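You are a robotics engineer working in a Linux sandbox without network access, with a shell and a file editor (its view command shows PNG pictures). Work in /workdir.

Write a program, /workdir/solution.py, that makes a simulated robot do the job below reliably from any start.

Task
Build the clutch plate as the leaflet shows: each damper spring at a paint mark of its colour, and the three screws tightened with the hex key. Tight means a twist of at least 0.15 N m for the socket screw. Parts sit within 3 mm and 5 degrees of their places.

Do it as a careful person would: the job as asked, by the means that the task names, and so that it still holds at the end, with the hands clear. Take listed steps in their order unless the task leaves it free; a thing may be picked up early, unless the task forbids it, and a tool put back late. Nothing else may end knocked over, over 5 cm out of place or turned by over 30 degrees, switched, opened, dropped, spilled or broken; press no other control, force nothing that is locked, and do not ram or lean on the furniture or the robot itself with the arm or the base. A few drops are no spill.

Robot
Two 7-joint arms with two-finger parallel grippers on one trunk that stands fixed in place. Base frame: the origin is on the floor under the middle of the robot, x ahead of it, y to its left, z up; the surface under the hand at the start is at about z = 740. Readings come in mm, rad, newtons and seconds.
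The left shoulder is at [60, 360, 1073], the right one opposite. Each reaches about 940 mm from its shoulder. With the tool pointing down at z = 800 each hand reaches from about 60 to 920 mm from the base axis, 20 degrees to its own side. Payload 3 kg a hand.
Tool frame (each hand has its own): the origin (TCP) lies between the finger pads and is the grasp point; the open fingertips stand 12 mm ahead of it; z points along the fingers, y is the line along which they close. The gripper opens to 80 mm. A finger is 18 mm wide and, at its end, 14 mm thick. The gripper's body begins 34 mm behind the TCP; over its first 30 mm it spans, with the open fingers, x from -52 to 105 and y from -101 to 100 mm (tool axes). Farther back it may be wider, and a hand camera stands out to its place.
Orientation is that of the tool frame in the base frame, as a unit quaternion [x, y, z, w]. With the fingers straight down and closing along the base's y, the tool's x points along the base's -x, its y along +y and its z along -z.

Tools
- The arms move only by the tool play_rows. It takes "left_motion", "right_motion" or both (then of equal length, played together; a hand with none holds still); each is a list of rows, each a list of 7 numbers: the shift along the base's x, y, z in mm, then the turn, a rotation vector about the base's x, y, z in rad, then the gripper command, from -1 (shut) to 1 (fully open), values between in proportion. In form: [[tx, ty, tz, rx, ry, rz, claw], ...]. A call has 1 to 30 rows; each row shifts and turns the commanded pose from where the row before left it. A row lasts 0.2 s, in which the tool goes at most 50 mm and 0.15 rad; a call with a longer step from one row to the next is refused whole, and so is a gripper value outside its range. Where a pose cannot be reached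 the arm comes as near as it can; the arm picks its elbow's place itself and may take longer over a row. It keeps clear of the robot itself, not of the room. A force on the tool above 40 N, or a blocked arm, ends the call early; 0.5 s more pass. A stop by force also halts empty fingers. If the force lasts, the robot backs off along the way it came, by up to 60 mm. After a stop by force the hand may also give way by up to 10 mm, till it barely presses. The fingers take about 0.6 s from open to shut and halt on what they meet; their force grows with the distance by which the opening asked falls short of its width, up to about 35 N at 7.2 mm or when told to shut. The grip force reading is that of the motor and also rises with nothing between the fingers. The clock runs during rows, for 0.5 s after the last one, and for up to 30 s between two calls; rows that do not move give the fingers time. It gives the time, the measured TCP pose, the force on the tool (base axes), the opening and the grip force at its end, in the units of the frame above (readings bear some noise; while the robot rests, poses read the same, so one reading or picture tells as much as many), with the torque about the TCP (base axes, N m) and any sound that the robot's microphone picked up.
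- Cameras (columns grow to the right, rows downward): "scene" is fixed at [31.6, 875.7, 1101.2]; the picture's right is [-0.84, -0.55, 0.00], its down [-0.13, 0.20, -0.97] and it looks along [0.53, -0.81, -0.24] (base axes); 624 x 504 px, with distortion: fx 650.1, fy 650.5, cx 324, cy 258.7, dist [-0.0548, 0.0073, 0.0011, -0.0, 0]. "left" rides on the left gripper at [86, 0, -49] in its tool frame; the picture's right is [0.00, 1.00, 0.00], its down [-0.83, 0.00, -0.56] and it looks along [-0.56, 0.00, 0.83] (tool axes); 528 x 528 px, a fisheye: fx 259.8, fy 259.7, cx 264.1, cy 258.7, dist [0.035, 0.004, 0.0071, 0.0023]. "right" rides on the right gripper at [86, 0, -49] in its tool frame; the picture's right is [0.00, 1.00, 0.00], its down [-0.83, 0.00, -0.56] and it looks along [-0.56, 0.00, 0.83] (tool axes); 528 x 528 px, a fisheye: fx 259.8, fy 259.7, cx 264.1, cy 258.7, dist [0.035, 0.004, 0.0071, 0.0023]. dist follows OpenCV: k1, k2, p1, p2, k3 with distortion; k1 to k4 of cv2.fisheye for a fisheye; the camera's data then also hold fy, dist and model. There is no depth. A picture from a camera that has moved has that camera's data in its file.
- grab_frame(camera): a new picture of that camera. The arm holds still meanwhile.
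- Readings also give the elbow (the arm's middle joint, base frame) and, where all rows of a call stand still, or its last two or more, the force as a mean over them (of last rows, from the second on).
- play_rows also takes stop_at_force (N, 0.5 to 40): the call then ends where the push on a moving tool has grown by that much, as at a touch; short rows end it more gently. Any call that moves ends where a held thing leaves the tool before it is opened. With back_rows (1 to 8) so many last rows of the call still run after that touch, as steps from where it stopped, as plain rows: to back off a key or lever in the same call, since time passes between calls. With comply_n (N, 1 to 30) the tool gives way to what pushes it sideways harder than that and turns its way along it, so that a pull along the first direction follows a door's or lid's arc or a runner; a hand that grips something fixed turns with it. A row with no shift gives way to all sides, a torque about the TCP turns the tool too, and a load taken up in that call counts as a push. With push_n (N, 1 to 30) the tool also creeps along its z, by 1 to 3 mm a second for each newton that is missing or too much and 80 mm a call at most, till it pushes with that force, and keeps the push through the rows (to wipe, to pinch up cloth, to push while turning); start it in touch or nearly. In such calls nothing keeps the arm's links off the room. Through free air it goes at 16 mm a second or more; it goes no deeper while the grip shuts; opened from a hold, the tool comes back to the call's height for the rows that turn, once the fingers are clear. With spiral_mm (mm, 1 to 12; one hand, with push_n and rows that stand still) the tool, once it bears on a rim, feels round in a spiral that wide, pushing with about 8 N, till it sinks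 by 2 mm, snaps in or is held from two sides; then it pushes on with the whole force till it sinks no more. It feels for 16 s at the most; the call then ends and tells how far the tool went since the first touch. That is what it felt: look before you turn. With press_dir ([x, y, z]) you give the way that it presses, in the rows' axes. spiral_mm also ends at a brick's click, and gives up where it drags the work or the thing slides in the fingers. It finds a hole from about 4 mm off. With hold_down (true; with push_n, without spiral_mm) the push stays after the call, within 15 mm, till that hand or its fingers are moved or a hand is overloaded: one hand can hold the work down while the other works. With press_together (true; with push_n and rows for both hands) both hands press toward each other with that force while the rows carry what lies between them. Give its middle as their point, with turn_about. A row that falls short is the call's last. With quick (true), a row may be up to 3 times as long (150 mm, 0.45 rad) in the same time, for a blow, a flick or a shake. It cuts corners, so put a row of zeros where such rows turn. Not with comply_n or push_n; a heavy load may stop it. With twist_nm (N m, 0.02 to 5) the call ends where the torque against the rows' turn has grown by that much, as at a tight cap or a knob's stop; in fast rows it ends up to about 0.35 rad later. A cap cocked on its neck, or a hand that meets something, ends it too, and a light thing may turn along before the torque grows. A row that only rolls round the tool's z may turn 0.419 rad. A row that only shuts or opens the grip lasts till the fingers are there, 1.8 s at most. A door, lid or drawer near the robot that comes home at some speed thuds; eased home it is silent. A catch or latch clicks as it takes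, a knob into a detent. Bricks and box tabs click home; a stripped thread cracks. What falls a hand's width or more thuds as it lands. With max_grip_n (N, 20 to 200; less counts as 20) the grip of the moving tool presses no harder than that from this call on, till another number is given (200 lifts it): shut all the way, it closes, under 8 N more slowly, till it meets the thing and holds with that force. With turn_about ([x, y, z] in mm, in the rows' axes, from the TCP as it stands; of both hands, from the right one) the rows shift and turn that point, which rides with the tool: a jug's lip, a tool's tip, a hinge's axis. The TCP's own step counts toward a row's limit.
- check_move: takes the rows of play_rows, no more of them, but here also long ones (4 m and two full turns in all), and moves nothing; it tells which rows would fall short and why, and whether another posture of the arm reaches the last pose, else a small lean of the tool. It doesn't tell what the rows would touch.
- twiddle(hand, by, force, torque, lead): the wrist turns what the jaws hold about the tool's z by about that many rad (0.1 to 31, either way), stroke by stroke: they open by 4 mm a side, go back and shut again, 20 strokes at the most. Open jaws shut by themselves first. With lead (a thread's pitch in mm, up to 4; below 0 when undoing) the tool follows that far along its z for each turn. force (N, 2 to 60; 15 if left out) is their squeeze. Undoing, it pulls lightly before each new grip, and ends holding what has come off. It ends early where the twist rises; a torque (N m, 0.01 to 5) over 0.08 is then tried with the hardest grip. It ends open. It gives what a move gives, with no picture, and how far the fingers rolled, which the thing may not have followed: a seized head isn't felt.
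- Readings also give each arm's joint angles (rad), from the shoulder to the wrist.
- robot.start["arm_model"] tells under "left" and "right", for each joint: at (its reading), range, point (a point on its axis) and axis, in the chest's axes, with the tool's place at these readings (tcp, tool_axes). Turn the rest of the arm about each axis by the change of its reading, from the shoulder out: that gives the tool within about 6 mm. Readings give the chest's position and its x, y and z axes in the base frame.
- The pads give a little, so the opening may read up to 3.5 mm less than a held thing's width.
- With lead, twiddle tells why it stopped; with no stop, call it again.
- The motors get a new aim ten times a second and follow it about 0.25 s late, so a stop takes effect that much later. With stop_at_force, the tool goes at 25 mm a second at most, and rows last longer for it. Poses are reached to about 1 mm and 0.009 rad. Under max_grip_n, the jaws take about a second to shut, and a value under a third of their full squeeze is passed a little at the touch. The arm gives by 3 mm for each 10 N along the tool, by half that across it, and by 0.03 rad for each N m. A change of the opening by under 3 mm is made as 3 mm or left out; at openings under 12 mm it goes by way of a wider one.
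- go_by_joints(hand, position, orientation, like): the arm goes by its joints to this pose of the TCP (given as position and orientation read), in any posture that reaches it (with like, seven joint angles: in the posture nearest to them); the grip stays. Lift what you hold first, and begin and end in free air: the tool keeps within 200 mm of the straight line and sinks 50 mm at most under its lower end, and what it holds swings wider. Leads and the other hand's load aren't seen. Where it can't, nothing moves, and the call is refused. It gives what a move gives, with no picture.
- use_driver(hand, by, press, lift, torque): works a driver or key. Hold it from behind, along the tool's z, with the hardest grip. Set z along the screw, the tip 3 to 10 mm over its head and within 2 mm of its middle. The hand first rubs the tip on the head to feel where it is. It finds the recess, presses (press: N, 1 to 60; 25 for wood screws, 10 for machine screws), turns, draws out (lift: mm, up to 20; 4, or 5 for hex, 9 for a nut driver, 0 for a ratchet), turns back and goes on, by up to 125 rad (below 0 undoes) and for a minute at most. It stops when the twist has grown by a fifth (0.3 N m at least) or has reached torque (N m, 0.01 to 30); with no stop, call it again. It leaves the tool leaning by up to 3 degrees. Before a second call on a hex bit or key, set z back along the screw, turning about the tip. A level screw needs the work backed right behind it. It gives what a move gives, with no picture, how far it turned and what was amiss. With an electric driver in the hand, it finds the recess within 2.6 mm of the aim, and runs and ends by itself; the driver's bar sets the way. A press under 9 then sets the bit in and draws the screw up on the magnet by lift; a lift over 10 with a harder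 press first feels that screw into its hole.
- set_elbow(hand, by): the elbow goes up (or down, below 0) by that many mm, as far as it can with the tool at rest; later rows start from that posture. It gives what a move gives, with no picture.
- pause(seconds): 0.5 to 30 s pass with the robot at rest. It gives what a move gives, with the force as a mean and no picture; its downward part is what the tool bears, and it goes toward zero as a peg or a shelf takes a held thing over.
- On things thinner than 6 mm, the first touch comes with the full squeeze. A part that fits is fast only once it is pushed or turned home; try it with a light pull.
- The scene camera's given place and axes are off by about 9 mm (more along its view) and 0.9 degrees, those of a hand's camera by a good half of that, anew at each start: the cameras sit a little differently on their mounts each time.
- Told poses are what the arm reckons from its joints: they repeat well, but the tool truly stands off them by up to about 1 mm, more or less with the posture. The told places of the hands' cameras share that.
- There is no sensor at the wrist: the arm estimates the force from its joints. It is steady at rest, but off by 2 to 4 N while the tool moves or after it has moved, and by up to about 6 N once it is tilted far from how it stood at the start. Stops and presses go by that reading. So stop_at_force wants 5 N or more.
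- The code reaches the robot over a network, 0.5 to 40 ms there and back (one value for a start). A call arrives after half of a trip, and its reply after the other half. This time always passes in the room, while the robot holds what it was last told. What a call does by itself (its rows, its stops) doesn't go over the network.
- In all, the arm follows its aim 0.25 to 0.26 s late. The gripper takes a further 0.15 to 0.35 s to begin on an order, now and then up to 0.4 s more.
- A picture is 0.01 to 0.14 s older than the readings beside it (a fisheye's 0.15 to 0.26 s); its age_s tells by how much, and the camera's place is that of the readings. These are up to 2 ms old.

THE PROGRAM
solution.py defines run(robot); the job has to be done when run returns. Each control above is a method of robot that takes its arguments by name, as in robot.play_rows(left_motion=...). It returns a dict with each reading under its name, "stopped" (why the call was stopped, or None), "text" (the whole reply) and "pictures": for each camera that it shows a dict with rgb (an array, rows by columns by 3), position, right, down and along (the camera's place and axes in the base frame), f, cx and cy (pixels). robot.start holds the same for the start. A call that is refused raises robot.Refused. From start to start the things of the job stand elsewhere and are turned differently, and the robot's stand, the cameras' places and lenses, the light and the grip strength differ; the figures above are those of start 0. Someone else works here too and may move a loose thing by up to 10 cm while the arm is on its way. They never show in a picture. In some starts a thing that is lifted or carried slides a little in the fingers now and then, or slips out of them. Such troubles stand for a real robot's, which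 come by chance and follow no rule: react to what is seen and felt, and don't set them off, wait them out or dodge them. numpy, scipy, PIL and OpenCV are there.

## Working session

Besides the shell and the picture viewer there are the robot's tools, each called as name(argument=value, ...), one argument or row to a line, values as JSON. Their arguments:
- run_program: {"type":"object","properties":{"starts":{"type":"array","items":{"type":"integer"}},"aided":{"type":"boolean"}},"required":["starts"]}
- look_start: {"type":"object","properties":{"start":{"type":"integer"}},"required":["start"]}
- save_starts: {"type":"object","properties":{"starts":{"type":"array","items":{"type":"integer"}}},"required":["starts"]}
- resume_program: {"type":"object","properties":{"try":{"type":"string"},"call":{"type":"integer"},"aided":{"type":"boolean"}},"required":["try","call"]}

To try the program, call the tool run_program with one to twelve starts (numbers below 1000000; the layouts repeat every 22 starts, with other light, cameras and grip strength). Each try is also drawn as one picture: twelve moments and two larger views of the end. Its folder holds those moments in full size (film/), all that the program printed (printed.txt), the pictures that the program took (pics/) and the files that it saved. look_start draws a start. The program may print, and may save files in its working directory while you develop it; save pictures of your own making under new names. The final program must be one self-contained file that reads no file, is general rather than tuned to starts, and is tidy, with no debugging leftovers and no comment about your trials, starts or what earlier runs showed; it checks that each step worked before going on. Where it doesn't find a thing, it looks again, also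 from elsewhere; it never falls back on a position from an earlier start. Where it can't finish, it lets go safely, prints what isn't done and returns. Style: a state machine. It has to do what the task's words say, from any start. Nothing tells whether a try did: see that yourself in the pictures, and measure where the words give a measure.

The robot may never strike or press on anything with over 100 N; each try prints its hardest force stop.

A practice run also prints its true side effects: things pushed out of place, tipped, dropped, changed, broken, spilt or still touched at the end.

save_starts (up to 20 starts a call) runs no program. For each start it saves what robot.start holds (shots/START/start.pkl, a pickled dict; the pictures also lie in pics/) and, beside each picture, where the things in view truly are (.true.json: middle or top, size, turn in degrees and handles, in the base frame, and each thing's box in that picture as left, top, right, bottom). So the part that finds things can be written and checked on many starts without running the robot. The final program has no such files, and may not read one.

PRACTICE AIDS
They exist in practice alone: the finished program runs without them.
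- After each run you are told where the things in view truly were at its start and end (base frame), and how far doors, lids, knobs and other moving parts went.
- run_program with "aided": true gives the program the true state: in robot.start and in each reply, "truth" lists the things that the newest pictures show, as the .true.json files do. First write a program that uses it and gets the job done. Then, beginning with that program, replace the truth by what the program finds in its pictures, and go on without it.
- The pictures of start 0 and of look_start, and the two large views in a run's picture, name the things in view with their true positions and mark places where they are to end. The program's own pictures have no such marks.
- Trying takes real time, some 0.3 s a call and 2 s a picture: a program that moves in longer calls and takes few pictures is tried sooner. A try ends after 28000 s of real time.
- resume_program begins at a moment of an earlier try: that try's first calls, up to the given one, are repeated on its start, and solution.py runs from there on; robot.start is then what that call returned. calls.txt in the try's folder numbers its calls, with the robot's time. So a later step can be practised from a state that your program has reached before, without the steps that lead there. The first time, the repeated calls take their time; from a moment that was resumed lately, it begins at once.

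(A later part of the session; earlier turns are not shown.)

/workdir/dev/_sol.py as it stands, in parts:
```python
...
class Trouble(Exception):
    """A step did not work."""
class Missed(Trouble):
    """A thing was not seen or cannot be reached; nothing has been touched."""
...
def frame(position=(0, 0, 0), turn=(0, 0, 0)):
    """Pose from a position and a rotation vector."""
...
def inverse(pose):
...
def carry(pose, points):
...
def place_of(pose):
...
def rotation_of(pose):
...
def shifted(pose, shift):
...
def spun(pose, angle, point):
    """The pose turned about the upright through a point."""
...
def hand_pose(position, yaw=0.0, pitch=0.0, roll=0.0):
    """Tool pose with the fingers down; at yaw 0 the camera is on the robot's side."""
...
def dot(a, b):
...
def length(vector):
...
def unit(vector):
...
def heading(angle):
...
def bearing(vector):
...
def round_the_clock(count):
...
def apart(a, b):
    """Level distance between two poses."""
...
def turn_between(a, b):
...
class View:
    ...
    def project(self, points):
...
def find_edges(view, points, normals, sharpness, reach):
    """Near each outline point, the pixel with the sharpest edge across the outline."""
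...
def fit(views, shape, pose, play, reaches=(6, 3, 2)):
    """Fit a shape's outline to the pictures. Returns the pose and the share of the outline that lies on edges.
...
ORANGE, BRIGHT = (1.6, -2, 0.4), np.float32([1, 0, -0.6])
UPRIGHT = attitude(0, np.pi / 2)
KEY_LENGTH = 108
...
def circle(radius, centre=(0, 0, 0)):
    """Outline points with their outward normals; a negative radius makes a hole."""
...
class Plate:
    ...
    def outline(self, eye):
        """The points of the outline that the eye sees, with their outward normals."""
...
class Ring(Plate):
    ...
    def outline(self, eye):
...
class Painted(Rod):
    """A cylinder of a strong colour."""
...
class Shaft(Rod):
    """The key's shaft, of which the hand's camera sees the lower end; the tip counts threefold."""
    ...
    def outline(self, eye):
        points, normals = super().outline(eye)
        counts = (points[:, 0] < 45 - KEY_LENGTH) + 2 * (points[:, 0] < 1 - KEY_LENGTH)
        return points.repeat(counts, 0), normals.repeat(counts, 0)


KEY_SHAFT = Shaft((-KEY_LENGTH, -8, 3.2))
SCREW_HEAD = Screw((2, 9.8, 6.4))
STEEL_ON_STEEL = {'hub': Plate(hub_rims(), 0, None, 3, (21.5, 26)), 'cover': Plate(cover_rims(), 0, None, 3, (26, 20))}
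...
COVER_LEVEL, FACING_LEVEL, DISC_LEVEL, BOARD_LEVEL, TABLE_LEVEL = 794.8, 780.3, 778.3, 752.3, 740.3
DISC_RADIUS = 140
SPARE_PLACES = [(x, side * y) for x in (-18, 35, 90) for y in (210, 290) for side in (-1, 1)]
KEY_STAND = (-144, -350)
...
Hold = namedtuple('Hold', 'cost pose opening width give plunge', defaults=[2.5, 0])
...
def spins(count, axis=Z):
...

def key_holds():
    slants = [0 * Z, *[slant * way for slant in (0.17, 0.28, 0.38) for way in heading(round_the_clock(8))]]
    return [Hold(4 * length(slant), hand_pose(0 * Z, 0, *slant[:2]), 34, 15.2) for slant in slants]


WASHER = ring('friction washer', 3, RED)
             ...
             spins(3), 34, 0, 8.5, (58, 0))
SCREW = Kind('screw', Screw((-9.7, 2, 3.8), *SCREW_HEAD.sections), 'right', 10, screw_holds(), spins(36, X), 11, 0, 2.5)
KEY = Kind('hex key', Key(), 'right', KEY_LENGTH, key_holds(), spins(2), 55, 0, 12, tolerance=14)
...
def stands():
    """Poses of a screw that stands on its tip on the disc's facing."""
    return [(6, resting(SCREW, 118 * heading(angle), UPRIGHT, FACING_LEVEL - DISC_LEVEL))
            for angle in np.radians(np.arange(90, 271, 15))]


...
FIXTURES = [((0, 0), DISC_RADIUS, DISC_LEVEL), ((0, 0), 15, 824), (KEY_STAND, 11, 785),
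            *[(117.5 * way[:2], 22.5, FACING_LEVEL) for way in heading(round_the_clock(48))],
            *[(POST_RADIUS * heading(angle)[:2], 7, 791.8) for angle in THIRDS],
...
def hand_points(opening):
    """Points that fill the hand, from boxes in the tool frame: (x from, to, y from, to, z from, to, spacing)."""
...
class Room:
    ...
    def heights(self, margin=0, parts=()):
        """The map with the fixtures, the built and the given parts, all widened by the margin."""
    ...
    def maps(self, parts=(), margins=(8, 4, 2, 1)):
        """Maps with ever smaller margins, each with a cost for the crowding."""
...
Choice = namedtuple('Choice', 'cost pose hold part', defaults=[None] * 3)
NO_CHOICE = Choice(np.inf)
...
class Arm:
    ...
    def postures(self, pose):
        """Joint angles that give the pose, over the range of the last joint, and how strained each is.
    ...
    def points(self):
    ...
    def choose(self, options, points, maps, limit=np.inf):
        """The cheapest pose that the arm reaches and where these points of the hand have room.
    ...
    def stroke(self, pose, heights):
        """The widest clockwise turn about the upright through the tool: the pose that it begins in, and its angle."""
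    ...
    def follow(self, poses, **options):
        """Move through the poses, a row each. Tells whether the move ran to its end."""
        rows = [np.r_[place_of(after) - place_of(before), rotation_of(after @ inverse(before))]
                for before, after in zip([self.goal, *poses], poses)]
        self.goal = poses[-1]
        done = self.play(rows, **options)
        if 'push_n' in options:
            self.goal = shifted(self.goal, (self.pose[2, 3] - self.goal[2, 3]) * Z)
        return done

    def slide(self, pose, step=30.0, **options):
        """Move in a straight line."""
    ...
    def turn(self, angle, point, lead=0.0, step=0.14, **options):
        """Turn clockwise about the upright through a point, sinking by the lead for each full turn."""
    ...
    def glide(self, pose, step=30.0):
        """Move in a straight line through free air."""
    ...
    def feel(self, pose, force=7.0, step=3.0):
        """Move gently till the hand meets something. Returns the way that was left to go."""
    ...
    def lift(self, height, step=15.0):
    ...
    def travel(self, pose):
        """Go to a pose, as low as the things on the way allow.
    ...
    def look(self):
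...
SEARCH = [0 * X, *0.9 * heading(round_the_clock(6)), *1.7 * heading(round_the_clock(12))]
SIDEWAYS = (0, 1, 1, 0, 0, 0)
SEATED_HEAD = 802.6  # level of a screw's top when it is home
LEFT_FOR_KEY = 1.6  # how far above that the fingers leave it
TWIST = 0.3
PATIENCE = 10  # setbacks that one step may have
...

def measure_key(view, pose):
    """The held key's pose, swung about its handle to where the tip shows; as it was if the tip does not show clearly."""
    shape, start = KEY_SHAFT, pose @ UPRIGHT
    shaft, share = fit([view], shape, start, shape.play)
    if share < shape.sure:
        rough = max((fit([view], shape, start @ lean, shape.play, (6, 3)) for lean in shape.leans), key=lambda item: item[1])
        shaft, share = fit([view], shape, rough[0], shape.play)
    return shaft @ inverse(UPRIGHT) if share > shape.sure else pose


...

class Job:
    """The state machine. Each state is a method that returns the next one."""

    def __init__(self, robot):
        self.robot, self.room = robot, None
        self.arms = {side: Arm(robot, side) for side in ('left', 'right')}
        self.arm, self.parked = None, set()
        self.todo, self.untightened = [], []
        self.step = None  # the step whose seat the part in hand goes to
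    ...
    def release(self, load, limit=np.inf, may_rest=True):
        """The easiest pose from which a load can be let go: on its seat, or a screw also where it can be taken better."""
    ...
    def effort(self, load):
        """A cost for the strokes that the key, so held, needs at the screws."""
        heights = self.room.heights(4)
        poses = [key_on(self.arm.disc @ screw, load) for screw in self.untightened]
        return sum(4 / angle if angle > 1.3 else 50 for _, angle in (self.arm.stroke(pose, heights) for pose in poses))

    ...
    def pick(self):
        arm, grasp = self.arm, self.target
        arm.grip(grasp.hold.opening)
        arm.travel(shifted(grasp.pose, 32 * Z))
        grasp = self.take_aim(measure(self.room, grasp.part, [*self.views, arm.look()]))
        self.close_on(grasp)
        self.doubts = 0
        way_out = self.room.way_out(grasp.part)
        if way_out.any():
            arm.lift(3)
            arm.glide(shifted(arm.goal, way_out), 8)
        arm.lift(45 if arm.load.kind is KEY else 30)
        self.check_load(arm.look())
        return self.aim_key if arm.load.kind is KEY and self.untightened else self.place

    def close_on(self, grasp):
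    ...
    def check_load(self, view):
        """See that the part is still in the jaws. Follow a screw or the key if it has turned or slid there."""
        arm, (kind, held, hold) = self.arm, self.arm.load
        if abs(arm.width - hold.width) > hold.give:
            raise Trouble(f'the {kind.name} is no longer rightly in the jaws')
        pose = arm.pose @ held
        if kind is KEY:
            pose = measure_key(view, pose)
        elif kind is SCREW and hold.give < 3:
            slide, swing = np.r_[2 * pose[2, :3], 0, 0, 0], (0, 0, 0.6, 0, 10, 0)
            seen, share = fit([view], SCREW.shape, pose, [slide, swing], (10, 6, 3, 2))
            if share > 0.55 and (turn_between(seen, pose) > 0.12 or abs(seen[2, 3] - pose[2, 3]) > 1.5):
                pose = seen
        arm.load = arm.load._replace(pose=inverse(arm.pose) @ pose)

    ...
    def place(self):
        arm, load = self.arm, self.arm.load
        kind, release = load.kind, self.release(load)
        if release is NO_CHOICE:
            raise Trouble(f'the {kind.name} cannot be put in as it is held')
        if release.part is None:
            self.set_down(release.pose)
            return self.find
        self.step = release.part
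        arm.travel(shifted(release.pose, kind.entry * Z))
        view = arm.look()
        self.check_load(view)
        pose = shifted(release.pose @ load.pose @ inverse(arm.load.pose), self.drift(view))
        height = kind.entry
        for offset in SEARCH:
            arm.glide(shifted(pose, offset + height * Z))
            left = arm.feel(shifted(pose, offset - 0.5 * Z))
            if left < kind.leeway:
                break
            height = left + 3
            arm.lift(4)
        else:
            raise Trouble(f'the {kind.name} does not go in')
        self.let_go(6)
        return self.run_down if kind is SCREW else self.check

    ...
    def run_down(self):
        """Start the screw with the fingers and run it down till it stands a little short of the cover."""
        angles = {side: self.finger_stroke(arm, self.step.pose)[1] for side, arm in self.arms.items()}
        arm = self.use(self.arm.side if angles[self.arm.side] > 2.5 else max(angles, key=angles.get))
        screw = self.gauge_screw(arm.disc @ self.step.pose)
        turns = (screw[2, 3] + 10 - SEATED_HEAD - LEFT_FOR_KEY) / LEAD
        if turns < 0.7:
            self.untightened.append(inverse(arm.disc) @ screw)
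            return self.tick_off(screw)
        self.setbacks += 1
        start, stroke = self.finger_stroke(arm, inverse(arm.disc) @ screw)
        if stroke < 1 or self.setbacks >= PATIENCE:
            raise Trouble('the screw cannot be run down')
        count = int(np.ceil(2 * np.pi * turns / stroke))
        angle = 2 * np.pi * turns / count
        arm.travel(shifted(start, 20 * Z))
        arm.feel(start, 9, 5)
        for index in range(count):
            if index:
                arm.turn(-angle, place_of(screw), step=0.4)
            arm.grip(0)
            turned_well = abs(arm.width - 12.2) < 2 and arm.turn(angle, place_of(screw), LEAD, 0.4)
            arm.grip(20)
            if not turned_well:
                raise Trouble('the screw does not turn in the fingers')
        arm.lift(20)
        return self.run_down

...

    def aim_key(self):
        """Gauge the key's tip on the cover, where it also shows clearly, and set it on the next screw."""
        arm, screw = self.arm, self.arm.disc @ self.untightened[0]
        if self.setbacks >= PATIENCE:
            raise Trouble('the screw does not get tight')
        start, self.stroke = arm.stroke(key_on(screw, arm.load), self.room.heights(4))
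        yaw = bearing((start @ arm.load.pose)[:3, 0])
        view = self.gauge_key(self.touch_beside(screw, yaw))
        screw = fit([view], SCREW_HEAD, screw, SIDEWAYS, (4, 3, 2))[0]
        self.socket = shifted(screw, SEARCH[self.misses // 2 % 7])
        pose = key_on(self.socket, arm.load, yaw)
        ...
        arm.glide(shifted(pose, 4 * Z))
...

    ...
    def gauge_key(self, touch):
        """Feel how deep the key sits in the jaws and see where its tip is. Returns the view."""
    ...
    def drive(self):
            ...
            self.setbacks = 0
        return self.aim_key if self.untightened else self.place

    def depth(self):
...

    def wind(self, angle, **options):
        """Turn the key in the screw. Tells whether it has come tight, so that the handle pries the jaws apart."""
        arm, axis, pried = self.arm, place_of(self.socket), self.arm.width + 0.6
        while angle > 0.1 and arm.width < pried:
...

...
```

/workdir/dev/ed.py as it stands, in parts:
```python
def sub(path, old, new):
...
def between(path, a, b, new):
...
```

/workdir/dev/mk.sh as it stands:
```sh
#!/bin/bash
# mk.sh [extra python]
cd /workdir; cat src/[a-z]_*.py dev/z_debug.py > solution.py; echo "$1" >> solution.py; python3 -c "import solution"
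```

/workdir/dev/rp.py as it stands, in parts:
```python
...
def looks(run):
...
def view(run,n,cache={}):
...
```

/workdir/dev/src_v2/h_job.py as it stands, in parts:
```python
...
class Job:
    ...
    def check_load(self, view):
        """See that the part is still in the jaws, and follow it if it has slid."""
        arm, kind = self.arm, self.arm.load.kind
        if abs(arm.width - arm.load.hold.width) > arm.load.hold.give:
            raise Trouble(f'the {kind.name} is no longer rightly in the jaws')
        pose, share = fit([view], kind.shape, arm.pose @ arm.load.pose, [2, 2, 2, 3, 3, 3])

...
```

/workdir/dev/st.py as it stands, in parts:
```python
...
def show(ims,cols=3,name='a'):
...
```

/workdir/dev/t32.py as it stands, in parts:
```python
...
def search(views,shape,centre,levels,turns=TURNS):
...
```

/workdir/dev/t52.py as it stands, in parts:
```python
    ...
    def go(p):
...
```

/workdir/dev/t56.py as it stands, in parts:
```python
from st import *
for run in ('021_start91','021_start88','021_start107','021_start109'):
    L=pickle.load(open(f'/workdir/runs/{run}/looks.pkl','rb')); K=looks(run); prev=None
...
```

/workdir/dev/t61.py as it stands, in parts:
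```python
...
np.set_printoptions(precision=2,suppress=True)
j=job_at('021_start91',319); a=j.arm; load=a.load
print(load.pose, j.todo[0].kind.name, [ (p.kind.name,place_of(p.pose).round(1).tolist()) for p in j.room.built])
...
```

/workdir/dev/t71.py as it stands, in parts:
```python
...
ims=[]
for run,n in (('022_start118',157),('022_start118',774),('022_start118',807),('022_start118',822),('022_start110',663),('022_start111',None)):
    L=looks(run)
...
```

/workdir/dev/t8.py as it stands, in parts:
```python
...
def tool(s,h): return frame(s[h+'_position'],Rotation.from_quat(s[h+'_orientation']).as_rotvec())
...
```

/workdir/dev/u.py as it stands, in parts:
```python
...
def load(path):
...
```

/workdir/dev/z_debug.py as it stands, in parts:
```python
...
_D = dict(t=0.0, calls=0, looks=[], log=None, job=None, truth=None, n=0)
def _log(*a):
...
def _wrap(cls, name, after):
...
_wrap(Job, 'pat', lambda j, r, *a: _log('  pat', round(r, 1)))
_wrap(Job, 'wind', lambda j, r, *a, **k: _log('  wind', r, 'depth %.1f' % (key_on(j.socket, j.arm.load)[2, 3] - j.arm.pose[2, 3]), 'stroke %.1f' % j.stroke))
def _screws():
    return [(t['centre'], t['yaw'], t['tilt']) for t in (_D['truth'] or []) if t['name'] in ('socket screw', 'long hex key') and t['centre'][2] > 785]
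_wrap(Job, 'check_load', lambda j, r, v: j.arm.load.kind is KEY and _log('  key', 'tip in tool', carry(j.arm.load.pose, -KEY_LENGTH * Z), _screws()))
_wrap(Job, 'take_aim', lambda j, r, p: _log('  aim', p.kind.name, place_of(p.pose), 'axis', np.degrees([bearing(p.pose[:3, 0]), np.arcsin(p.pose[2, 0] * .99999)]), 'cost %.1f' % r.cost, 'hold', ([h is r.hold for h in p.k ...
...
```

```bash
cd /workdir; for r in 021_start88 021_start91 021_start107 022_start110 022_start113 022_start118; do echo -n "$r: "; grep "fit KEY_SHAFT" runs/$r/log.txt | awk '{n=$1; if(n!=p && p!="") printf "%s ", q; p=n; for(i=1;i<=NF;i++) if($i ~ /^q=/) q=substr($i,4)} END{print q}'; done
cat > dev/t73.py <<'E'
from st import *
ims=[]
SH=KEY_SHAFT
for run,n in (('021_start91',915),('021_start88',863),('022_start110',193),('022_start118',303),('022_start113',352),('022_start124',226),('022_start119',158),('022_start126',184)):
    v=view(run,n); key=measure_key(v,v.tool@v.load[1]); sh=key@UPRIGHT
    pts,nr=SH.outline(carry(inverse(sh),v.eye)); e,w,wt=find_edges(v,carry(sh,pts),nr@sh[:3,:3].T,SH.sharpness,2)
    good=(wt>.3)&(np.abs(dot(v.project(carry(sh,pts))-e,w))<1.2)
    c=v.project(carry(key,-95*Z)); k=6; im=np.clip(v.rgb*1.5,0,255).astype(np.uint8)
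    o=cv2.warpAffine(im,np.array([[k,0,190-k*c[0]],[0,k,240-k*c[1]]]),(380,520),flags=cv2.INTER_CUBIC)
    for p,g in zip(v.project(carry(sh,pts)),good): cv2.circle(o,tuple((k*(p-c)+(190,240)).round().astype(int)),1,(0,255,0) if g else (255,0,255),-1)
    cv2.putText(o,'%s %.2f'%(run,good.mean()),(5,15),0,.5,(255,255,255)); ims.append(o)
show(ims,4)
E
cd dev; python3 t73.py
```

```text
021_start88: .90 .82 .91 .89 .89 .91 .89 .91 .97 .95 .90 .93 .92 .83 .84 .90 .92 .78
021_start91: .74 .86 .89 .76 .93 .90 .89 .89 .85 .93 .92 .90 .86 .87 .92 .86 .88 .82 .82 .92 .90 .83
021_start107: .84 .81 .79 .88 .81 .91 .97 .86 .90 .87 .84 .85
022_start110: .92 .89 .87 .76 .90 .84 .95 .75 .96 .73 .80 .84 .92 .75 .87 .72 .79 .82 .72 .83 .84 .88 .82 .86 .89 .87 .85 .88 .83 .93 .82 .76
022_start113: .91 .88 .86 .87 .73 .96 .70 .91 .74 .86 .85 .94 .79 .81 .75 .91 .77 .71 .76 .85 .76 .82 .91 .80 .73 .92 .73 .81 .80 .75 .91 .70 .86 .87 .81 .86 .78 .81
022_start118: .79 .75 .74 .79 .81 .78 .71 .85 .76 .79 .57 .77 .64 .67 .65 .70 .79 .68 .70 .65 .55 .63 .70 .66 .46 .60 .43 .45 .54 .56 .58 .57 .70 .62 .48 .57 .58 .57
```

View /workdir/v/a.png

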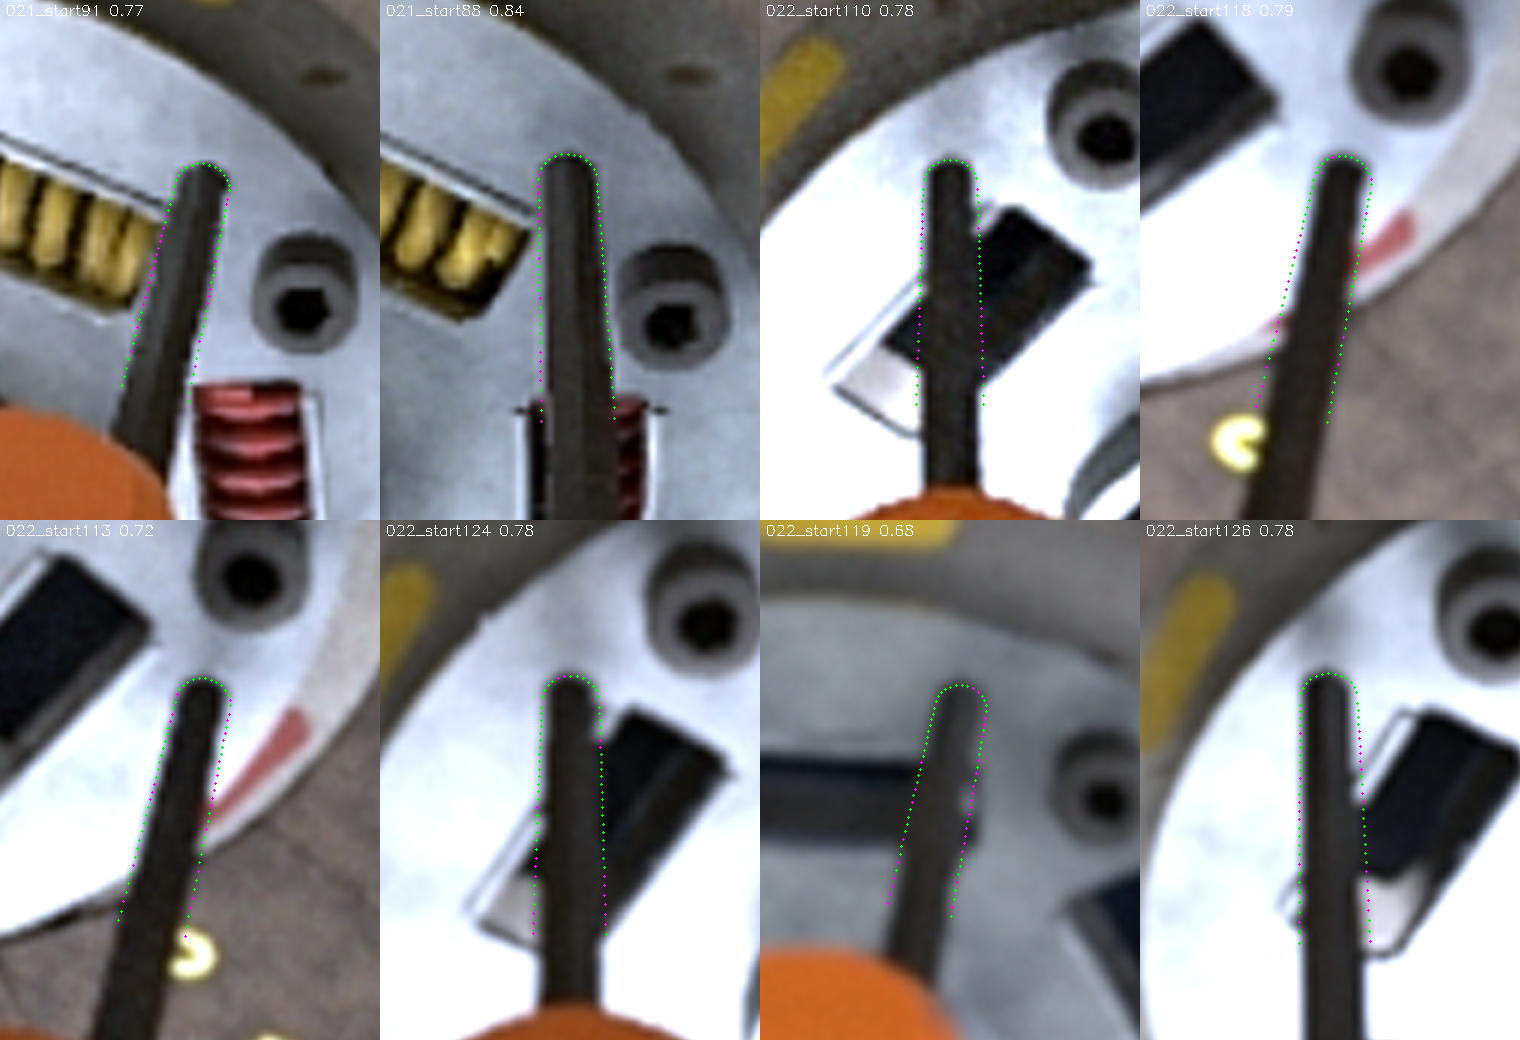

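```bash
cd /workdir/dev; cat > t74.py <<'E'
from st import *
V=[]
for run in ('021_start88','021_start91','021_start107','021_start109','022_start110','022_start113','022_start118','022_start124','022_start116','022_start114'):
    L=looks(run); ns=[n for n in sorted(L) if L[n][7] and L[n][7][0]=='hex key'][1:9]
    for n in ns:
        v=view(run,n); sh,q=fit([v],KEY_SHAFT,v.tool@v.load[1]@UPRIGHT,KEY_SHAFT.play)
        if q>.72: V.append((run,v,sh))
for r,cut in ((3.2,0),(3,0),(2.85,0),(2.7,0),(2.85,.7)):
    S_=Shaft((cut-KEY_LENGTH,-8,r)); Q=[];D=[]
    for run,v,sh in V:
        p,q=fit([v],S_,sh,S_.play,(3,2,2)); Q.append(q); D.append((inverse(v.tool)[:3,:3]@(carry(p,-108*X)-carry(sh,-108*X))))
    print(r,cut,len(Q),np.percentile(Q,[0,10,50]),np.mean(D,0),np.std(D,0))
E
python3 t74.py
```

```text
3.2 0 72 [0.61 0.77 0.86] [ 0.  0. -0.] [0.04 0.06 0.01]
3 0 72 [0.69 0.81 0.91] [0.27 0.03 0.  ] [0.04 0.1  0.02]
2.85 0 72 [0.7  0.83 0.91] [0.47 0.04 0.  ] [0.04 0.12 0.02]
2.7 0 72 [0.7  0.78 0.88] [ 0.66  0.06 -0.  ] [0.06 0.15 0.03]
2.85 0.7 72 [0.74 0.82 0.91] [0.84 0.07 0.  ] [0.04 0.12 0.02]
```

```bash
cd /workdir; cat dev/drops.py; python3 dev/drops.py 21; python3 dev/drops.py 22;  python3 dev/drops.py 20
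```

```text
from st import *
import os
import re,sys
for run in sorted(glob.glob('/workdir/runs/0%s*'%sys.argv[1])):
    name=run.split('/')[-1]
    if not os.path.exists(run+'/states.pkl'): continue
    d=pickle.load(open(run+'/states.pkl','rb')); K=looks(name)
    for l in open(run+'/log.txt'):
        if 'left the tool' in l or 'no longer rightly' in l:
            n=int(l[:5]); s=d[max(k for k in d if k!='start' and k<=n)]
            side=s['side']; ld=s['arms'][side][5]
            if not ld: print(name,n,'no load',l[12:80]); continue
            kind=ld[0][0]; P=np.array(s['reply'][side+'_position']); w=ld[0][2][3]
            prev=[x for k,x in K.items() if k<=n][-1]; after=[x for k,x in K.items() if k>n][:2]
            T0=[t for t in prev[8] if t['name'].split()[-1]==kind.split()[-1]]
            new=[]
            for x in after:
                new+=[(np.round(t['centre']).tolist(),t['tilt']) for t in x[8] if t['name'].split()[-1]==kind.split()[-1] and all(length(np.array(t['centre'])-u['centre'])>3 for u in T0)]
            print(name[4:],n,kind,'w',w,'C',place_of(s['room'][0])[:2].round(),'from',place_of(prev[3]).round(),'at',P.round(),'->',new[:1],re.search(r'row \d+',l) and re.search(r'row \d+',l).group(0))
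start107 111 red spring w 34.5 C [547.  20.] from [493. 321. 807.] at [543. 217. 885.] -> [([533.0, 232.0, 762.0], 93)] row 5
start88 399 cover w 51.9 C [547.  70.] from [ 611. -267.  798.] at [ 611. -266.  851.] -> [([612.0, -266.0, 759.0], 0)] row 4
start90 138 red spring w 34.5 C [747. -30.] from [684. 171. 806.] at [684. 171. 879.] -> [([695.0, 123.0, 762.0], 139)] row 4
start91 139 red spring w 34.5 C [497.  69.] from [413. 440. 810.] at [411. 440. 803.] -> [([428.0, 443.0, 762.0], 13)] row 2
start91 718 screw w 12.2 C [497.  71.] from [ 460. -224.  800.] at [ 459. -223.  842.] -> [([449.0, -245.0, 758.0], 75)] row 3
start94 108 red spring w 34.5 C [697. -80.] from [708. 404. 797.] at [708. 404. 797.] -> [([718.0, 403.0, 750.0], 102)] row 2
start97 327 preload ring w 57.1 C [497. -80.] from [ 423. -345.  801.] at [498. -80. 860.] -> [([497.0, -80.0, 791.0], 0)] None
start97 523 screw w 14 C [497. -80.] from [ 306. -282.  786.] at [ 368. -229.  872.] -> [([170.0, -25.0, 56.0], 180)] row 6
start99 175 red spring w 34.5 C [596.  20.] from [532. 354. 807.] at [549. 308. 840.] -> [([523.0, 319.0, 762.0], 129)] row 4
start99 261 yellow spring w 34.5 C [596.  20.] from [468. 396. 807.] at [594. 141. 842.] -> [([583.0, 166.0, 762.0], 79)] row 13
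```

```bash
cd /workdir; cat dev/ed.py; cp -r src dev/src_v6; cat > dev/p1.py <<'E'
from ed import *
sub('c_shapes','counts = (points[:, 0] < 45 - KEY_LENGTH) + 2 * (points[:, 0] < 1 - KEY_LENGTH)','counts = (points[:, 0] < 36 - KEY_LENGTH) + 2 * (points[:, 0] < 1.5 - KEY_LENGTH)')
sub('c_shapes','KEY_SHAFT = Shaft((-KEY_LENGTH, -8, 3.2))\n','KEY_SHAFT, KEY_HANDLE = Shaft((0.7 - KEY_LENGTH, -8, 2.85)), Painted(76, 16, ORANGE)\n')
sub('d_parts','''def key_holds():
    slants = [0 * Z, *[slant * way for slant in (0.17, 0.28, 0.38) for way in heading(round_the_clock(8))]]
    return [Hold(4 * length(slant), hand_pose(0 * Z, 0, *slant[:2]), 34, 15.2) for slant in slants]
''','''def key_holds():
    """By the handle, at slants at which it does not hide the tip from the camera."""
    slants = [0 * Z, *[slant * way for slant in (0.17, 0.28, 0.38) for way in heading(round_the_clock(8))]]
    return [Hold(4 * length(slant), hand_pose(0 * Z, 0, *slant[:2]), 34, 15.2) for slant in slants if slant[0] < 0.13]
''')
sub('d_parts','spins(36, X), 11, 0, 2.5)','spins(36, X), 11, 0, 3.4)')
sub('d_parts','DISC_RADIUS = 140\n','DISC_RADIUS, FACING_RADIUS = 140, 117.5\n')
sub('d_parts','118 * heading(angle)','FACING_RADIUS * heading(angle)')
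sub('e_room','117.5 * way[:2]','FACING_RADIUS * way[:2]')
sub('f_arm','''            self.goal = shifted(self.goal, (self.pose[2, 3] - self.goal[2, 3]) * Z)''','''            self.goal = shifted(self.goal, (self.pose[2, 3] - self.goal[2, 3] - 0.3 * options['push_n']) * Z)''')
between('h_job','def measure_key(','class Job:','''def measure_key(view, tool, held):
    """The key's pose in the jaws: slid to where the handle's end shows, and swung to where the tip shows."""
    shape = KEY_SHAFT
    for reaches in ((16, 8, 4, 2), (4, 2)):
        start = fit([view], KEY_HANDLE, tool @ held, (6, 0, 0, 0, 0, 0), reaches)[0] @ UPRIGHT
        shaft, share = fit([view], shape, start, shape.play)
        if share < shape.sure:
            rough = max((fit([view], shape, start @ lean, shape.play, (6, 3)) for lean in shape.leans), key=lambda item: item[1])
            shaft, share = fit([view], shape, rough[0], shape.play)
        if share < shape.sure:
            raise Missed('the tip of the key does not show')
        held = inverse(tool) @ shaft @ inverse(UPRIGHT)
        along = unit(np.cross(Y, held[:3, 2]))
        held[:3, :2] = np.c_[along, np.cross(held[:3, 2], along)]
    return held


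def key_on(point, load, yaw=0.0):
    """The hand's pose with the key upright and its tip at a point."""
    return frame(point + KEY_LENGTH * Z, yaw * Z) @ inverse(load.pose)


''')
sub('h_job','''poses = [key_on(self.arm.disc @ screw, load) for screw in self.untightened]''','''poses = [key_on(carry(self.arm.disc @ screw, HEAD_TOP), load) for screw in self.untightened]''')
sub('h_job','''SEATED_HEAD = 802.6  # level of a screw's top when it is home
LEFT_FOR_KEY = 1.6  # how far above that the fingers leave it
''','''HEAD_TOP = 10 * X  # the top of a screw in its own frame
SEATED_HEAD = 802.6  # its level when the screw is home
LEFT_FOR_KEY = 1.6  # how far above that the fingers leave it
SOCKET_DEPTH = 4.9
''')
sub('h_job','''        return self.aim_key if arm.load.kind is KEY and self.untightened else self.place
''','''        return self.gauge_key if arm.load.kind is KEY else self.place
''')
sub('h_job','''        if kind is KEY:
            pose = measure_key(view, pose)
''','''        if kind is KEY:
            with suppress(Missed):
                pose = arm.pose @ measure_key(view, arm.pose, held)
''')
sub('h_job','abs(seen[2, 3] - pose[2, 3]) > 1.5','abs(seen[2, 3] - pose[2, 3]) > 1')
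sub('h_job','''            height = left + 3
            arm.lift(4)''','''            height = left + 6
            arm.lift(6)''')
sub('h_job','turns = (screw[2, 3] + 10 - SEATED_HEAD','turns = (carry(screw, HEAD_TOP)[2] - SEATED_HEAD')
between('h_job','    def aim_key(self):','    def wind(self','''    def gauge_key(self):
        """Feel on the disc's facing how deep the key sits in the jaws, and see there where its tip is."""
        arm = self.arm
        if self.setbacks >= PATIENCE:
            raise Trouble('the screw does not get tight')
        wanted = self.plan_stroke() if self.untightened else arm.goal
        places = carry(arm.disc, FACING_RADIUS * heading(round_the_clock(18)) + (FACING_LEVEL - DISC_LEVEL) * Z)
        poses = np.array([key_on(place, arm.load, yaw) for place in places for yaw in round_the_clock(18)])
        options = [Choice(apart(poses, wanted) / 40 + turn_between(poses, wanted), poses)]
        touch = arm.choose(options, hand_points(24), self.room.maps(margins=[4])).pose
        if touch is None:
            raise Missed('the key does not reach the disc')
        arm.travel(shifted(touch, 22 * Z))
        arm.failures.append(touch)
        arm.glide(shifted(touch, 9 * Z))
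        held = arm.load.pose @ frame((10 - arm.feel(shifted(touch, -10 * Z), 5, 2)) * Z)
        held[2, 3] = np.clip(held[2, 3], -2, 10)
        arm.lift(8)
        arm.load = arm.load._replace(pose=measure_key(arm.look(), arm.pose, held))
        arm.failures.pop()
        return self.aim_key if self.untightened else self.place

    def plan_stroke(self):
        """The hand's pose at the beginning of the widest stroke on the next screw."""
        arm = self.arm
        self.socket = carry(arm.disc @ self.untightened[0], HEAD_TOP)
        start, self.stroke = arm.stroke(key_on(self.socket, arm.load), self.room.heights(4))
        return start

    def aim_key(self):
        """See the screw from right above it, and set the key on it; after misses a little off the middle."""
        arm, start = self.arm, self.plan_stroke()
        arm.travel(shifted(start, 30 * Z))
        screw, share = fit([arm.look()], SCREW_HEAD, arm.disc @ self.untightened[0], SIDEWAYS, (4, 3, 2))
        if share < 0.35:
            raise Missed('the screw does not show')
        self.socket = carry(screw, HEAD_TOP) + SEARCH[self.misses // 2 % 7]
        pose = key_on(self.socket, arm.load, bearing((start @ arm.load.pose)[:3, 0]))
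        arm.glide(shifted(pose, 3 * Z))
        arm.feel(shifted(pose, -7.5 * Z), 5, 1.5)
        return self.drive

    def drive(self):
        """One stroke of the key. Lightly pressed, it drops into the hexagon as it begins to turn."""
        arm, width, left, tight = self.arm, self.arm.width, self.stroke, False
        while self.depth() < 4 and left > max(1.2, self.stroke - 3) and not tight:
            tight = self.wind(1.25, push_n=3, press_dir=[0, 0, -1])
            left -= 1.25
            if self.depth() < 4 and not tight:
                arm.feel(shifted(arm.goal, (self.depth() - 6) * Z), 5, 1.5)
        inside = tight or 2.8 < self.depth() < 7
        tight = tight or (inside and self.wind(left))
        sunk = np.clip(self.depth() - SOCKET_DEPTH * inside, -1, 1.5)
        self.untightened[0][2, 3] -= min(sunk, self.socket[2] - SEATED_HEAD)
        arm.turn(-0.12 - max(arm.width - width, 0) / 16, self.socket)
        if inside:
            self.right_key()
        arm.lift(30, 6)
        self.misses = 0 if inside else self.misses + 1
        self.setbacks += 0.3 if inside else 0.5
        if tight:
            self.untightened.pop(0)
            self.setbacks = 0
        return self.gauge_key

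    def right_key(self):
        """Undo the key's swing in the jaws by turning the hand round the handle while the socket holds the tip."""
        arm, load = self.arm, self.arm.load
        held = frame(place_of(load.pose), rotation_of(inverse(load.hold.pose)))
        if turn_between(held, load.pose) > 0.04:
            arm.slide(arm.goal @ load.pose @ inverse(held))
            arm.load = load._replace(pose=held)

    def depth(self):
        """How far the key's tip lies under the top of the screw."""
        return self.socket[2] - carry(self.arm.pose @ self.arm.load.pose, -KEY_LENGTH * Z)[2]

''')
sub('h_job','arm, axis, pried = self.arm, place_of(self.socket), self.arm.width + 0.6','arm, axis, pried = self.arm, self.socket, self.arm.width + 0.6')
sub('h_job','''            return self.aim_key if self.untightened else self.place
        if arm.load:''','''            return self.gauge_key
        if arm.load:''')
E
cd dev; python3 p1.py; cd ..; sed -i "s/'depth %.1f' % (key_on(j.socket, j.arm.load)\[2, 3\] - j.arm.pose\[2, 3\])/'depth %.1f' % j.depth()/" dev/z_debug.py; cat dev/t52.py; cat dev/hook_key.txt
```

```text
def sub(path, old, new):
    path='/workdir/src/'+path
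    s=open(path).read(); assert s.count(old)==1,(path,old[:50],s.count(old)); open(path,'w').write(s.replace(old,new))
def between(path, a, b, new):
    path='/workdir/src/'+path
    s=open(path).read(); assert s.count(a)==1,(path,a,s.count(a)); i=s.index(a); j=s.index(b,i+1) if b else len(s); open(path,'w').write(s[:i]+new+s[j:])
from st import *
import json,time
from multiprocessing import Pool
def one(s):
    j=job_at('020_start80',135)
    T=None
    for f in glob.glob(f'/workdir/shots/{s}/pics/*.true.json'):
        d=json.load(open(f)); d=d if isinstance(d,list) else d.get('things',d)
        for t in d:
            if t['name']=='lined clutch disc': T=t
            if t['name']=='long hex key' and T is None: T=dict(centre=np.array(t['centre'])+[144,350,0])
    if T is None: return f'{s} not seen'
    disc=frame((*T['centre'][:2],778.3)); a=j.arms['right']; j.arm=a
    j.room.disc=a.disc=disc
    steps=leaflet([RED_SPRING,YELLOW_SPRING]*3)
    j.room.built=[Part(p.kind,disc@p.pose) for p in steps[:11]]
    j.untightened=[shifted(p.pose,-6*Z) for p in steps[11:14]]
    j.room.built+=[Part(SCREW,disc@p) for p in j.untightened]
    j.todo=steps[14:]; key=Part(KEY,disc@KEY_IN_STAND); j.room.loose=[key]
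    t0=time.time(); g=j.grasp(key); t1=time.time()-t0
    if g is NO_CHOICE: return f'{s} NO GRASP'
    j.room.loose=[]
    a.load=Part(KEY,inverse(g.hold.pose),g.hold); a.opening=0; a.width=15
    def go(p):
        st,en,f,l=a.route(p); a.goal=p; q,k=a.postures(p); a.joints=q[k.argmin()]; return round(en[2,3]-p[2,3])
    a.goal=shifted(g.pose,45*Z); q,k=a.postures(a.goal); a.joints=q[k.argmin()]
    out=f"{s} C{place_of(disc)[:2]} cost {g.cost:.1f} slant {np.degrees(slant_of(g.pose)):.0f} t{t1:.0f}"
    for u in j.untightened:
        screw=disc@u
        for rep in range(2):
            try:
                start,ang=a.stroke(key_on(screw,a.load),j.room.heights(4)); yaw=bearing((start@a.load.pose)[:3,0])
                touch=j.touch_beside(screw,yaw)
                up=go(shifted(touch,22*Z))
                if rep: out+=f" | {ang:.1f} turn {turn_between(touch,start):.1f} up {up}"
                a.goal=shifted(spun(start,-ang,place_of(screw)),9*Z); q,k=a.postures(a.goal); a.joints=q[k.argmin()]
            except Trouble as e: out+=f" | {e}"
    try: go(shifted(j.release(a.load).pose,55*Z))
    except Exception as e: out+=f' back {e}'
    return out
with Pool(2) as p:
    for r in p.map(one,range(22)): print(r)
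def HOOK(job, state):
    if state.__name__ == 'next_step' and len(job.todo) == 15:
        k = int(round(job.room.disc[0, 3] / 50)) % 3
        job.todo = [job.todo[10], job.todo[11 + k], job.todo[14]]
    if state.__name__ == 'find' and job.todo[0].kind is SCREW and not job.setbacks:
        job.room.loose = [Part(SCREW, p) for p in job.room.holes()[:3]]
    return state
PATIENCE = 6Traceback (most recent call last):
  File "/workdir/dev/p1.py", line 2, in <module>
    sub('c_shapes','counts = (points[:, 0] < 45 - KEY_LENGTH) + 2 * (points[:, 0] < 1 - KEY_LENGTH)','counts = (points[:, 0] < 36 - KEY_LENGTH) + 2 * (points[:, 0] < 1.5 - KEY_LENGTH)')
    ~~~^^^^^^^^^^^^^^^^^^^^^^^^^^^^^^^^^^^^^^^^^^^^^^^^^^^^^^^^^^^^^^^^^^^^^^^^^^^^^^^^^^^^^^^^^^^^^^^^^^^^^^^^^^^^^^^^^^^^^^^^^^^^^^^^^^^^^^^^^^^^^^^^^^^^^^^^^^^^^^^^^^^^^^^^^^^^^^^^^^
  File "/workdir/dev/ed.py", line 3, in sub
    s=open(path).read(); assert s.count(old)==1,(path,old[:50],s.count(old)); open(path,'w').write(s.replace(old,new))
      ~~~~^^^^^^
FileNotFoundError: [Errno 2] No such file or directory: '/workdir/src/c_shapes'
```

```bash
cd /workdir/dev; sed -i "s|path='/workdir/src/'+path|path='/workdir/src/'+path.removesuffix('.py')+'.py'|" ed.py; python3 p1.py; python3 - <<'E'
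s=open('t52.py').read()
i=s.index("    for u in j.untightened:"); k=s.index("with Pool")
s=s[:i]+'''    out+=' hold %s'%np.degrees([np.arcsin(-g.hold.pose[0,2]),np.arcsin(g.hold.pose[1,2])]).round()
    class Stop(Exception): pass
    def travel(p): go(p); raise Stop
    a.travel=travel
    while j.untightened:
        for rep in range(2):
            try:
                try: j.gauge_key()
                except Stop: pass
                touch=a.goal; a.goal=shifted(touch,-14*Z)
                try: j.aim_key()
                except Stop: pass
                if rep: out+=f" | {j.stroke:.1f} d{apart(touch,a.goal):.0f} t{turn_between(touch,a.goal):.1f}"
                a.goal=shifted(spun(a.goal,-j.stroke+.12,j.socket),-5*Z); q,k=a.postures(a.goal); a.joints=q[k.argmin()]
            except Trouble as e: out+=f" | {e}"
        j.untightened.pop(0)
    try:
        try: j.gauge_key()
        except Stop: pass
        go(shifted(j.release(a.load).pose,55*Z))
    except Exception as e: out+=f' back {e}'
    ok=lambda t: j.release(a.load._replace(pose=a.load.pose@frame(turn=t))) is not NO_CHOICE
    out+=' swing '+''.join('+' if ok(r*X) else '-' for r in (-.2,-.15,-.1,-.05,.05,.1,.15,.2))+' '+''.join('+' if ok(r*Y) else '-' for r in (-.1,-.05,.05,.1))
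    return out
'''+s[k:]
open('t52.py','w').write(s)
E
export OMP_NUM_THREADS=1 OPENBLAS_NUM_THREADS=1; time python3 t52.py
```

```text
0 C[547.  70.] cost 4.4 slant 0 t7 hold [-0.  0.] | 4.5 d47 t0.2 | 4.4 d48 t0.2 | 4.5 d47 t0.0 swing ++++++++ ++++
1 C[447. -80.] cost 13.2 slant 22 t2 hold [-0. 22.] | 3.0 d48 t0.2 | 1.4 d48 t0.2 | 2.6 d48 t0.0 swing ---+---- ++++
2 C[747. -30.] cost 7.7 slant 10 t8 hold [-7. -7.] | 1.4 d78 t0.2 | 4.4 d48 t0.2 | 3.8 d57 t0.0 swing ++++++++ ++++
3 C[497.  70.] cost 7.6 slant 10 t6 hold [ -0. -10.] | 4.4 d48 t0.0 | 2.8 d48 t0.0 | 4.4 d47 t0.2 swing ---+++++ ++++
4 C[497.  70.] cost 7.6 slant 10 t6 hold [ -0. -10.] | 4.4 d48 t0.0 | 2.8 d48 t0.0 | 4.4 d47 t0.2 swing ---+++++ ++++
5 C[547.  70.] cost 4.4 slant 0 t6 hold [-0.  0.] | 4.5 d47 t0.2 | 4.4 d48 t0.2 | 4.5 d47 t0.0 swing ++++++++ ++++
6 C[697. -80.] cost 3.3 slant 0 t6 hold [-0.  0.] | 4.4 d57 t0.2 | 4.4 d48 t0.2 | 4.4 d47 t0.0 swing ++++++++ ++++
7 C[497.  70.] cost 7.6 slant 10 t6 hold [ -0. -10.] | 4.4 d48 t0.0 | 2.8 d48 t0.0 | 4.4 d47 t0.2 swing ---+++++ ++++
8 C[497.  20.] cost 7.8 slant 10 t4 hold [-0. 10.] | 4.4 d47 t0.2 | 4.5 d48 t0.0 | 4.5 d48 t0.2 swing ++++---- ++++
9 C[497. -80.] cost 8.0 slant 10 t7 hold [-0. 10.] | 4.5 d48 t0.2 | 2.6 d57 t0.0 | 4.5 d47 t0.0 swing +++++--- ++++
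10 C[497. -80.] cost 8.0 slant 10 t7 hold [-0. 10.] | 4.5 d48 t0.2 | 2.6 d57 t0.0 | 4.5 d47 t0.0 swing +++++--- ++++
11 C[597.  20.] cost 4.3 slant 0 t6 hold [-0.  0.] | 4.4 d47 t0.0 | 4.4 d48 t0.0 | 4.4 d47 t0.2 swing ++++++++ ++++
12 C[497.  70.] cost 7.6 slant 10 t5 hold [ -0. -10.] | 4.4 d48 t0.0 | 2.8 d48 t0.0 | 4.4 d47 t0.2 swing ---+++++ ++++
13 C[447. -80.] cost 13.2 slant 22 t1 hold [-0. 22.] | 3.0 d48 t0.2 | 1.4 d48 t0.2 | 2.6 d48 t0.0 swing ---+---- ++++
14 C[547. -30.] cost 4.8 slant 0 t7 hold [-0.  0.] | 4.4 d48 t0.0 | 4.4 d48 t0.0 | 4.4 d47 t0.2 swing ++++++++ ++++
15 C[497.  20.] cost 7.8 slant 10 t3 hold [-0. 10.] | 4.4 d47 t0.2 | 4.5 d48 t0.0 | 4.5 d48 t0.2 swing ++++---- ++++
16 C[547.  20.] cost 4.6 slant 0 t7 hold [-0.  0.] | 4.5 d48 t0.2 | 4.5 d57 t0.2 | 4.5 d47 t0.0 swing ++++++++ ++++
17 C[547.  70.] cost 4.4 slant 0 t6 hold [-0.  0.] | 4.5 d47 t0.2 | 4.4 d48 t0.2 | 4.5 d47 t0.0 swing ++++++++ ++++
18 C[597.  20.] cost 4.3 slant 0 t5 hold [-0.  0.] | 4.4 d47 t0.0 | 4.4 d48 t0.0 | 4.4 d47 t0.2 swing ++++++++ ++++
19 C[547.  20.] cost 4.6 slant 0 t7 hold [-0.  0.] | 4.5 d48 t0.2 | 4.5 d57 t0.2 | 4.5 d47 t0.0 swing ++++++++ ++++
20 C[547. -30.] cost 4.8 slant 0 t8 hold [-0.  0.] | 4.4 d48 t0.0 | 4.4 d48 t0.0 | 4.4 d47 t0.2 swing ++++++++ ++++
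21 C[547. -30.] cost 4.8 slant 0 t8 hold [-0.  0.] | 4.4 d48 t0.0 | 4.4 d48 t0.0 | 4.4 d47 t0.2 swing ++++++++ ++++
real	1m51.442s
user	3m24.257s
sys	0m0.724s
```

```bash
cd /workdir/dev; cat > p2.py <<'E'
from ed import *
sub('h_job','''def key_on(point''','''def righted(load):
    """The key as it would hang if it had not swung in the jaws."""
    return load._replace(pose=frame(place_of(load.pose), rotation_of(inverse(load.hold.pose))))


def key_on(point''')
sub('h_job','''        arm, load = self.arm, self.arm.load
        held = frame(place_of(load.pose), rotation_of(inverse(load.hold.pose)))
        if turn_between(held, load.pose) > 0.04:
            arm.slide(arm.goal @ load.pose @ inverse(held))
            arm.load = load._replace(pose=held)
''','''        arm, load = self.arm, righted(self.arm.load)
        if turn_between(load.pose, arm.load.pose) > 0.04:
            arm.slide(arm.goal @ arm.load.pose @ inverse(load.pose))
            arm.load = load
''')
sub('h_job','''        arm, load = self.arm, self.arm.load
        kind, release = load.kind, self.release(load)
''','''        arm, kind = self.arm, self.arm.load.kind
        load = righted(arm.load) if kind is KEY else arm.load
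        release = self.release(load)
''')
E
python3 p2.py; cd ..; python3 - <<'E'
s=open('dev/z_debug.py').read()
a=s.index("_wrap(Job, 'check_load'"); b=s.index("\n",a)
s=s[:a]+'''_mk = measure_key
def measure_key(view, tool, held):
    r = _mk(view, tool, held); T = [t for t in (_D['truth'] or []) if t['name'] == 'long hex key']
    _log('  key', 'tip in tool', carry(r, -KEY_LENGTH * Z), 'handle', place_of(r), 'err', T and carry(inverse(tool @ r), T[0]['centre']), _screws()); return r
_wrap(Job, 'aim_key', lambda j, r: _log('  touch depth %.1f' % j.depth(), 'tip off', carry(j.arm.pose @ j.arm.load.pose, -KEY_LENGTH * Z) - j.socket, 'socket', j.socket, _screws()))'''+s[b:]
open('dev/z_debug.py','w').write(s)
E
cat > dev/kv.py <<'E'
import sys,re,glob
for run in sorted(glob.glob(f'/workdir/runs/{sys.argv[1]}*')):
    out=[]; cur=''; q=h=''; sq=lambda s:re.sub(' +',' ',s).replace('[ ','[').replace(' ]',']')
    for l in open(run+'/log.txt'):
        b=l[12:].strip()
        if b.startswith('STATE gauge_key'): out.append(cur); cur=l[:12].split()[0]
        elif b.startswith('STATE') and cur and not re.search('drive|aim_key|place',b): out.append(cur); cur=''
        if not cur: continue
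        if b.startswith('fit KEY_SHAFT'): q=re.search(r'q=([\d.]+)',b).group(1)
        if b.startswith('key tip'):
            v=re.findall(r'\[(.*?)\]',b); cur+=' '+sq(f'tip[{v[0]}] h[{v[1]}] q{q}')+(sq(f' e[{v[2]}]') if len(sys.argv)>2 and len(v)>2 else '')
        if b.startswith('fit SCREW_HEAD'): cur+=' sq'+re.search(r'q=([\d.]+)',b).group(1)
        if b.startswith('touch'): cur+=' T'+b.split()[2]
        if 'torque grew' in b: cur+=' STOP'
        if 'out of reach' in b: cur+=' OOR'
        if b.startswith('STATE place'): cur+=' PLACE'
        if b.startswith(('wind','TROUBLE')): cur+=' '+re.sub(r' stroke.*','',b).replace('depth ','d').replace('wind ','').replace('False ','').replace('True','TIGHT')
    print(run.split('/')[-1]); print('\n'.join(x for x in out+[cur] if x))
E
dev/mk.sh "$(cat dev/hook_key.txt)
LEFT_FOR_KEY = 2.8"
```

```text
(no output)
```

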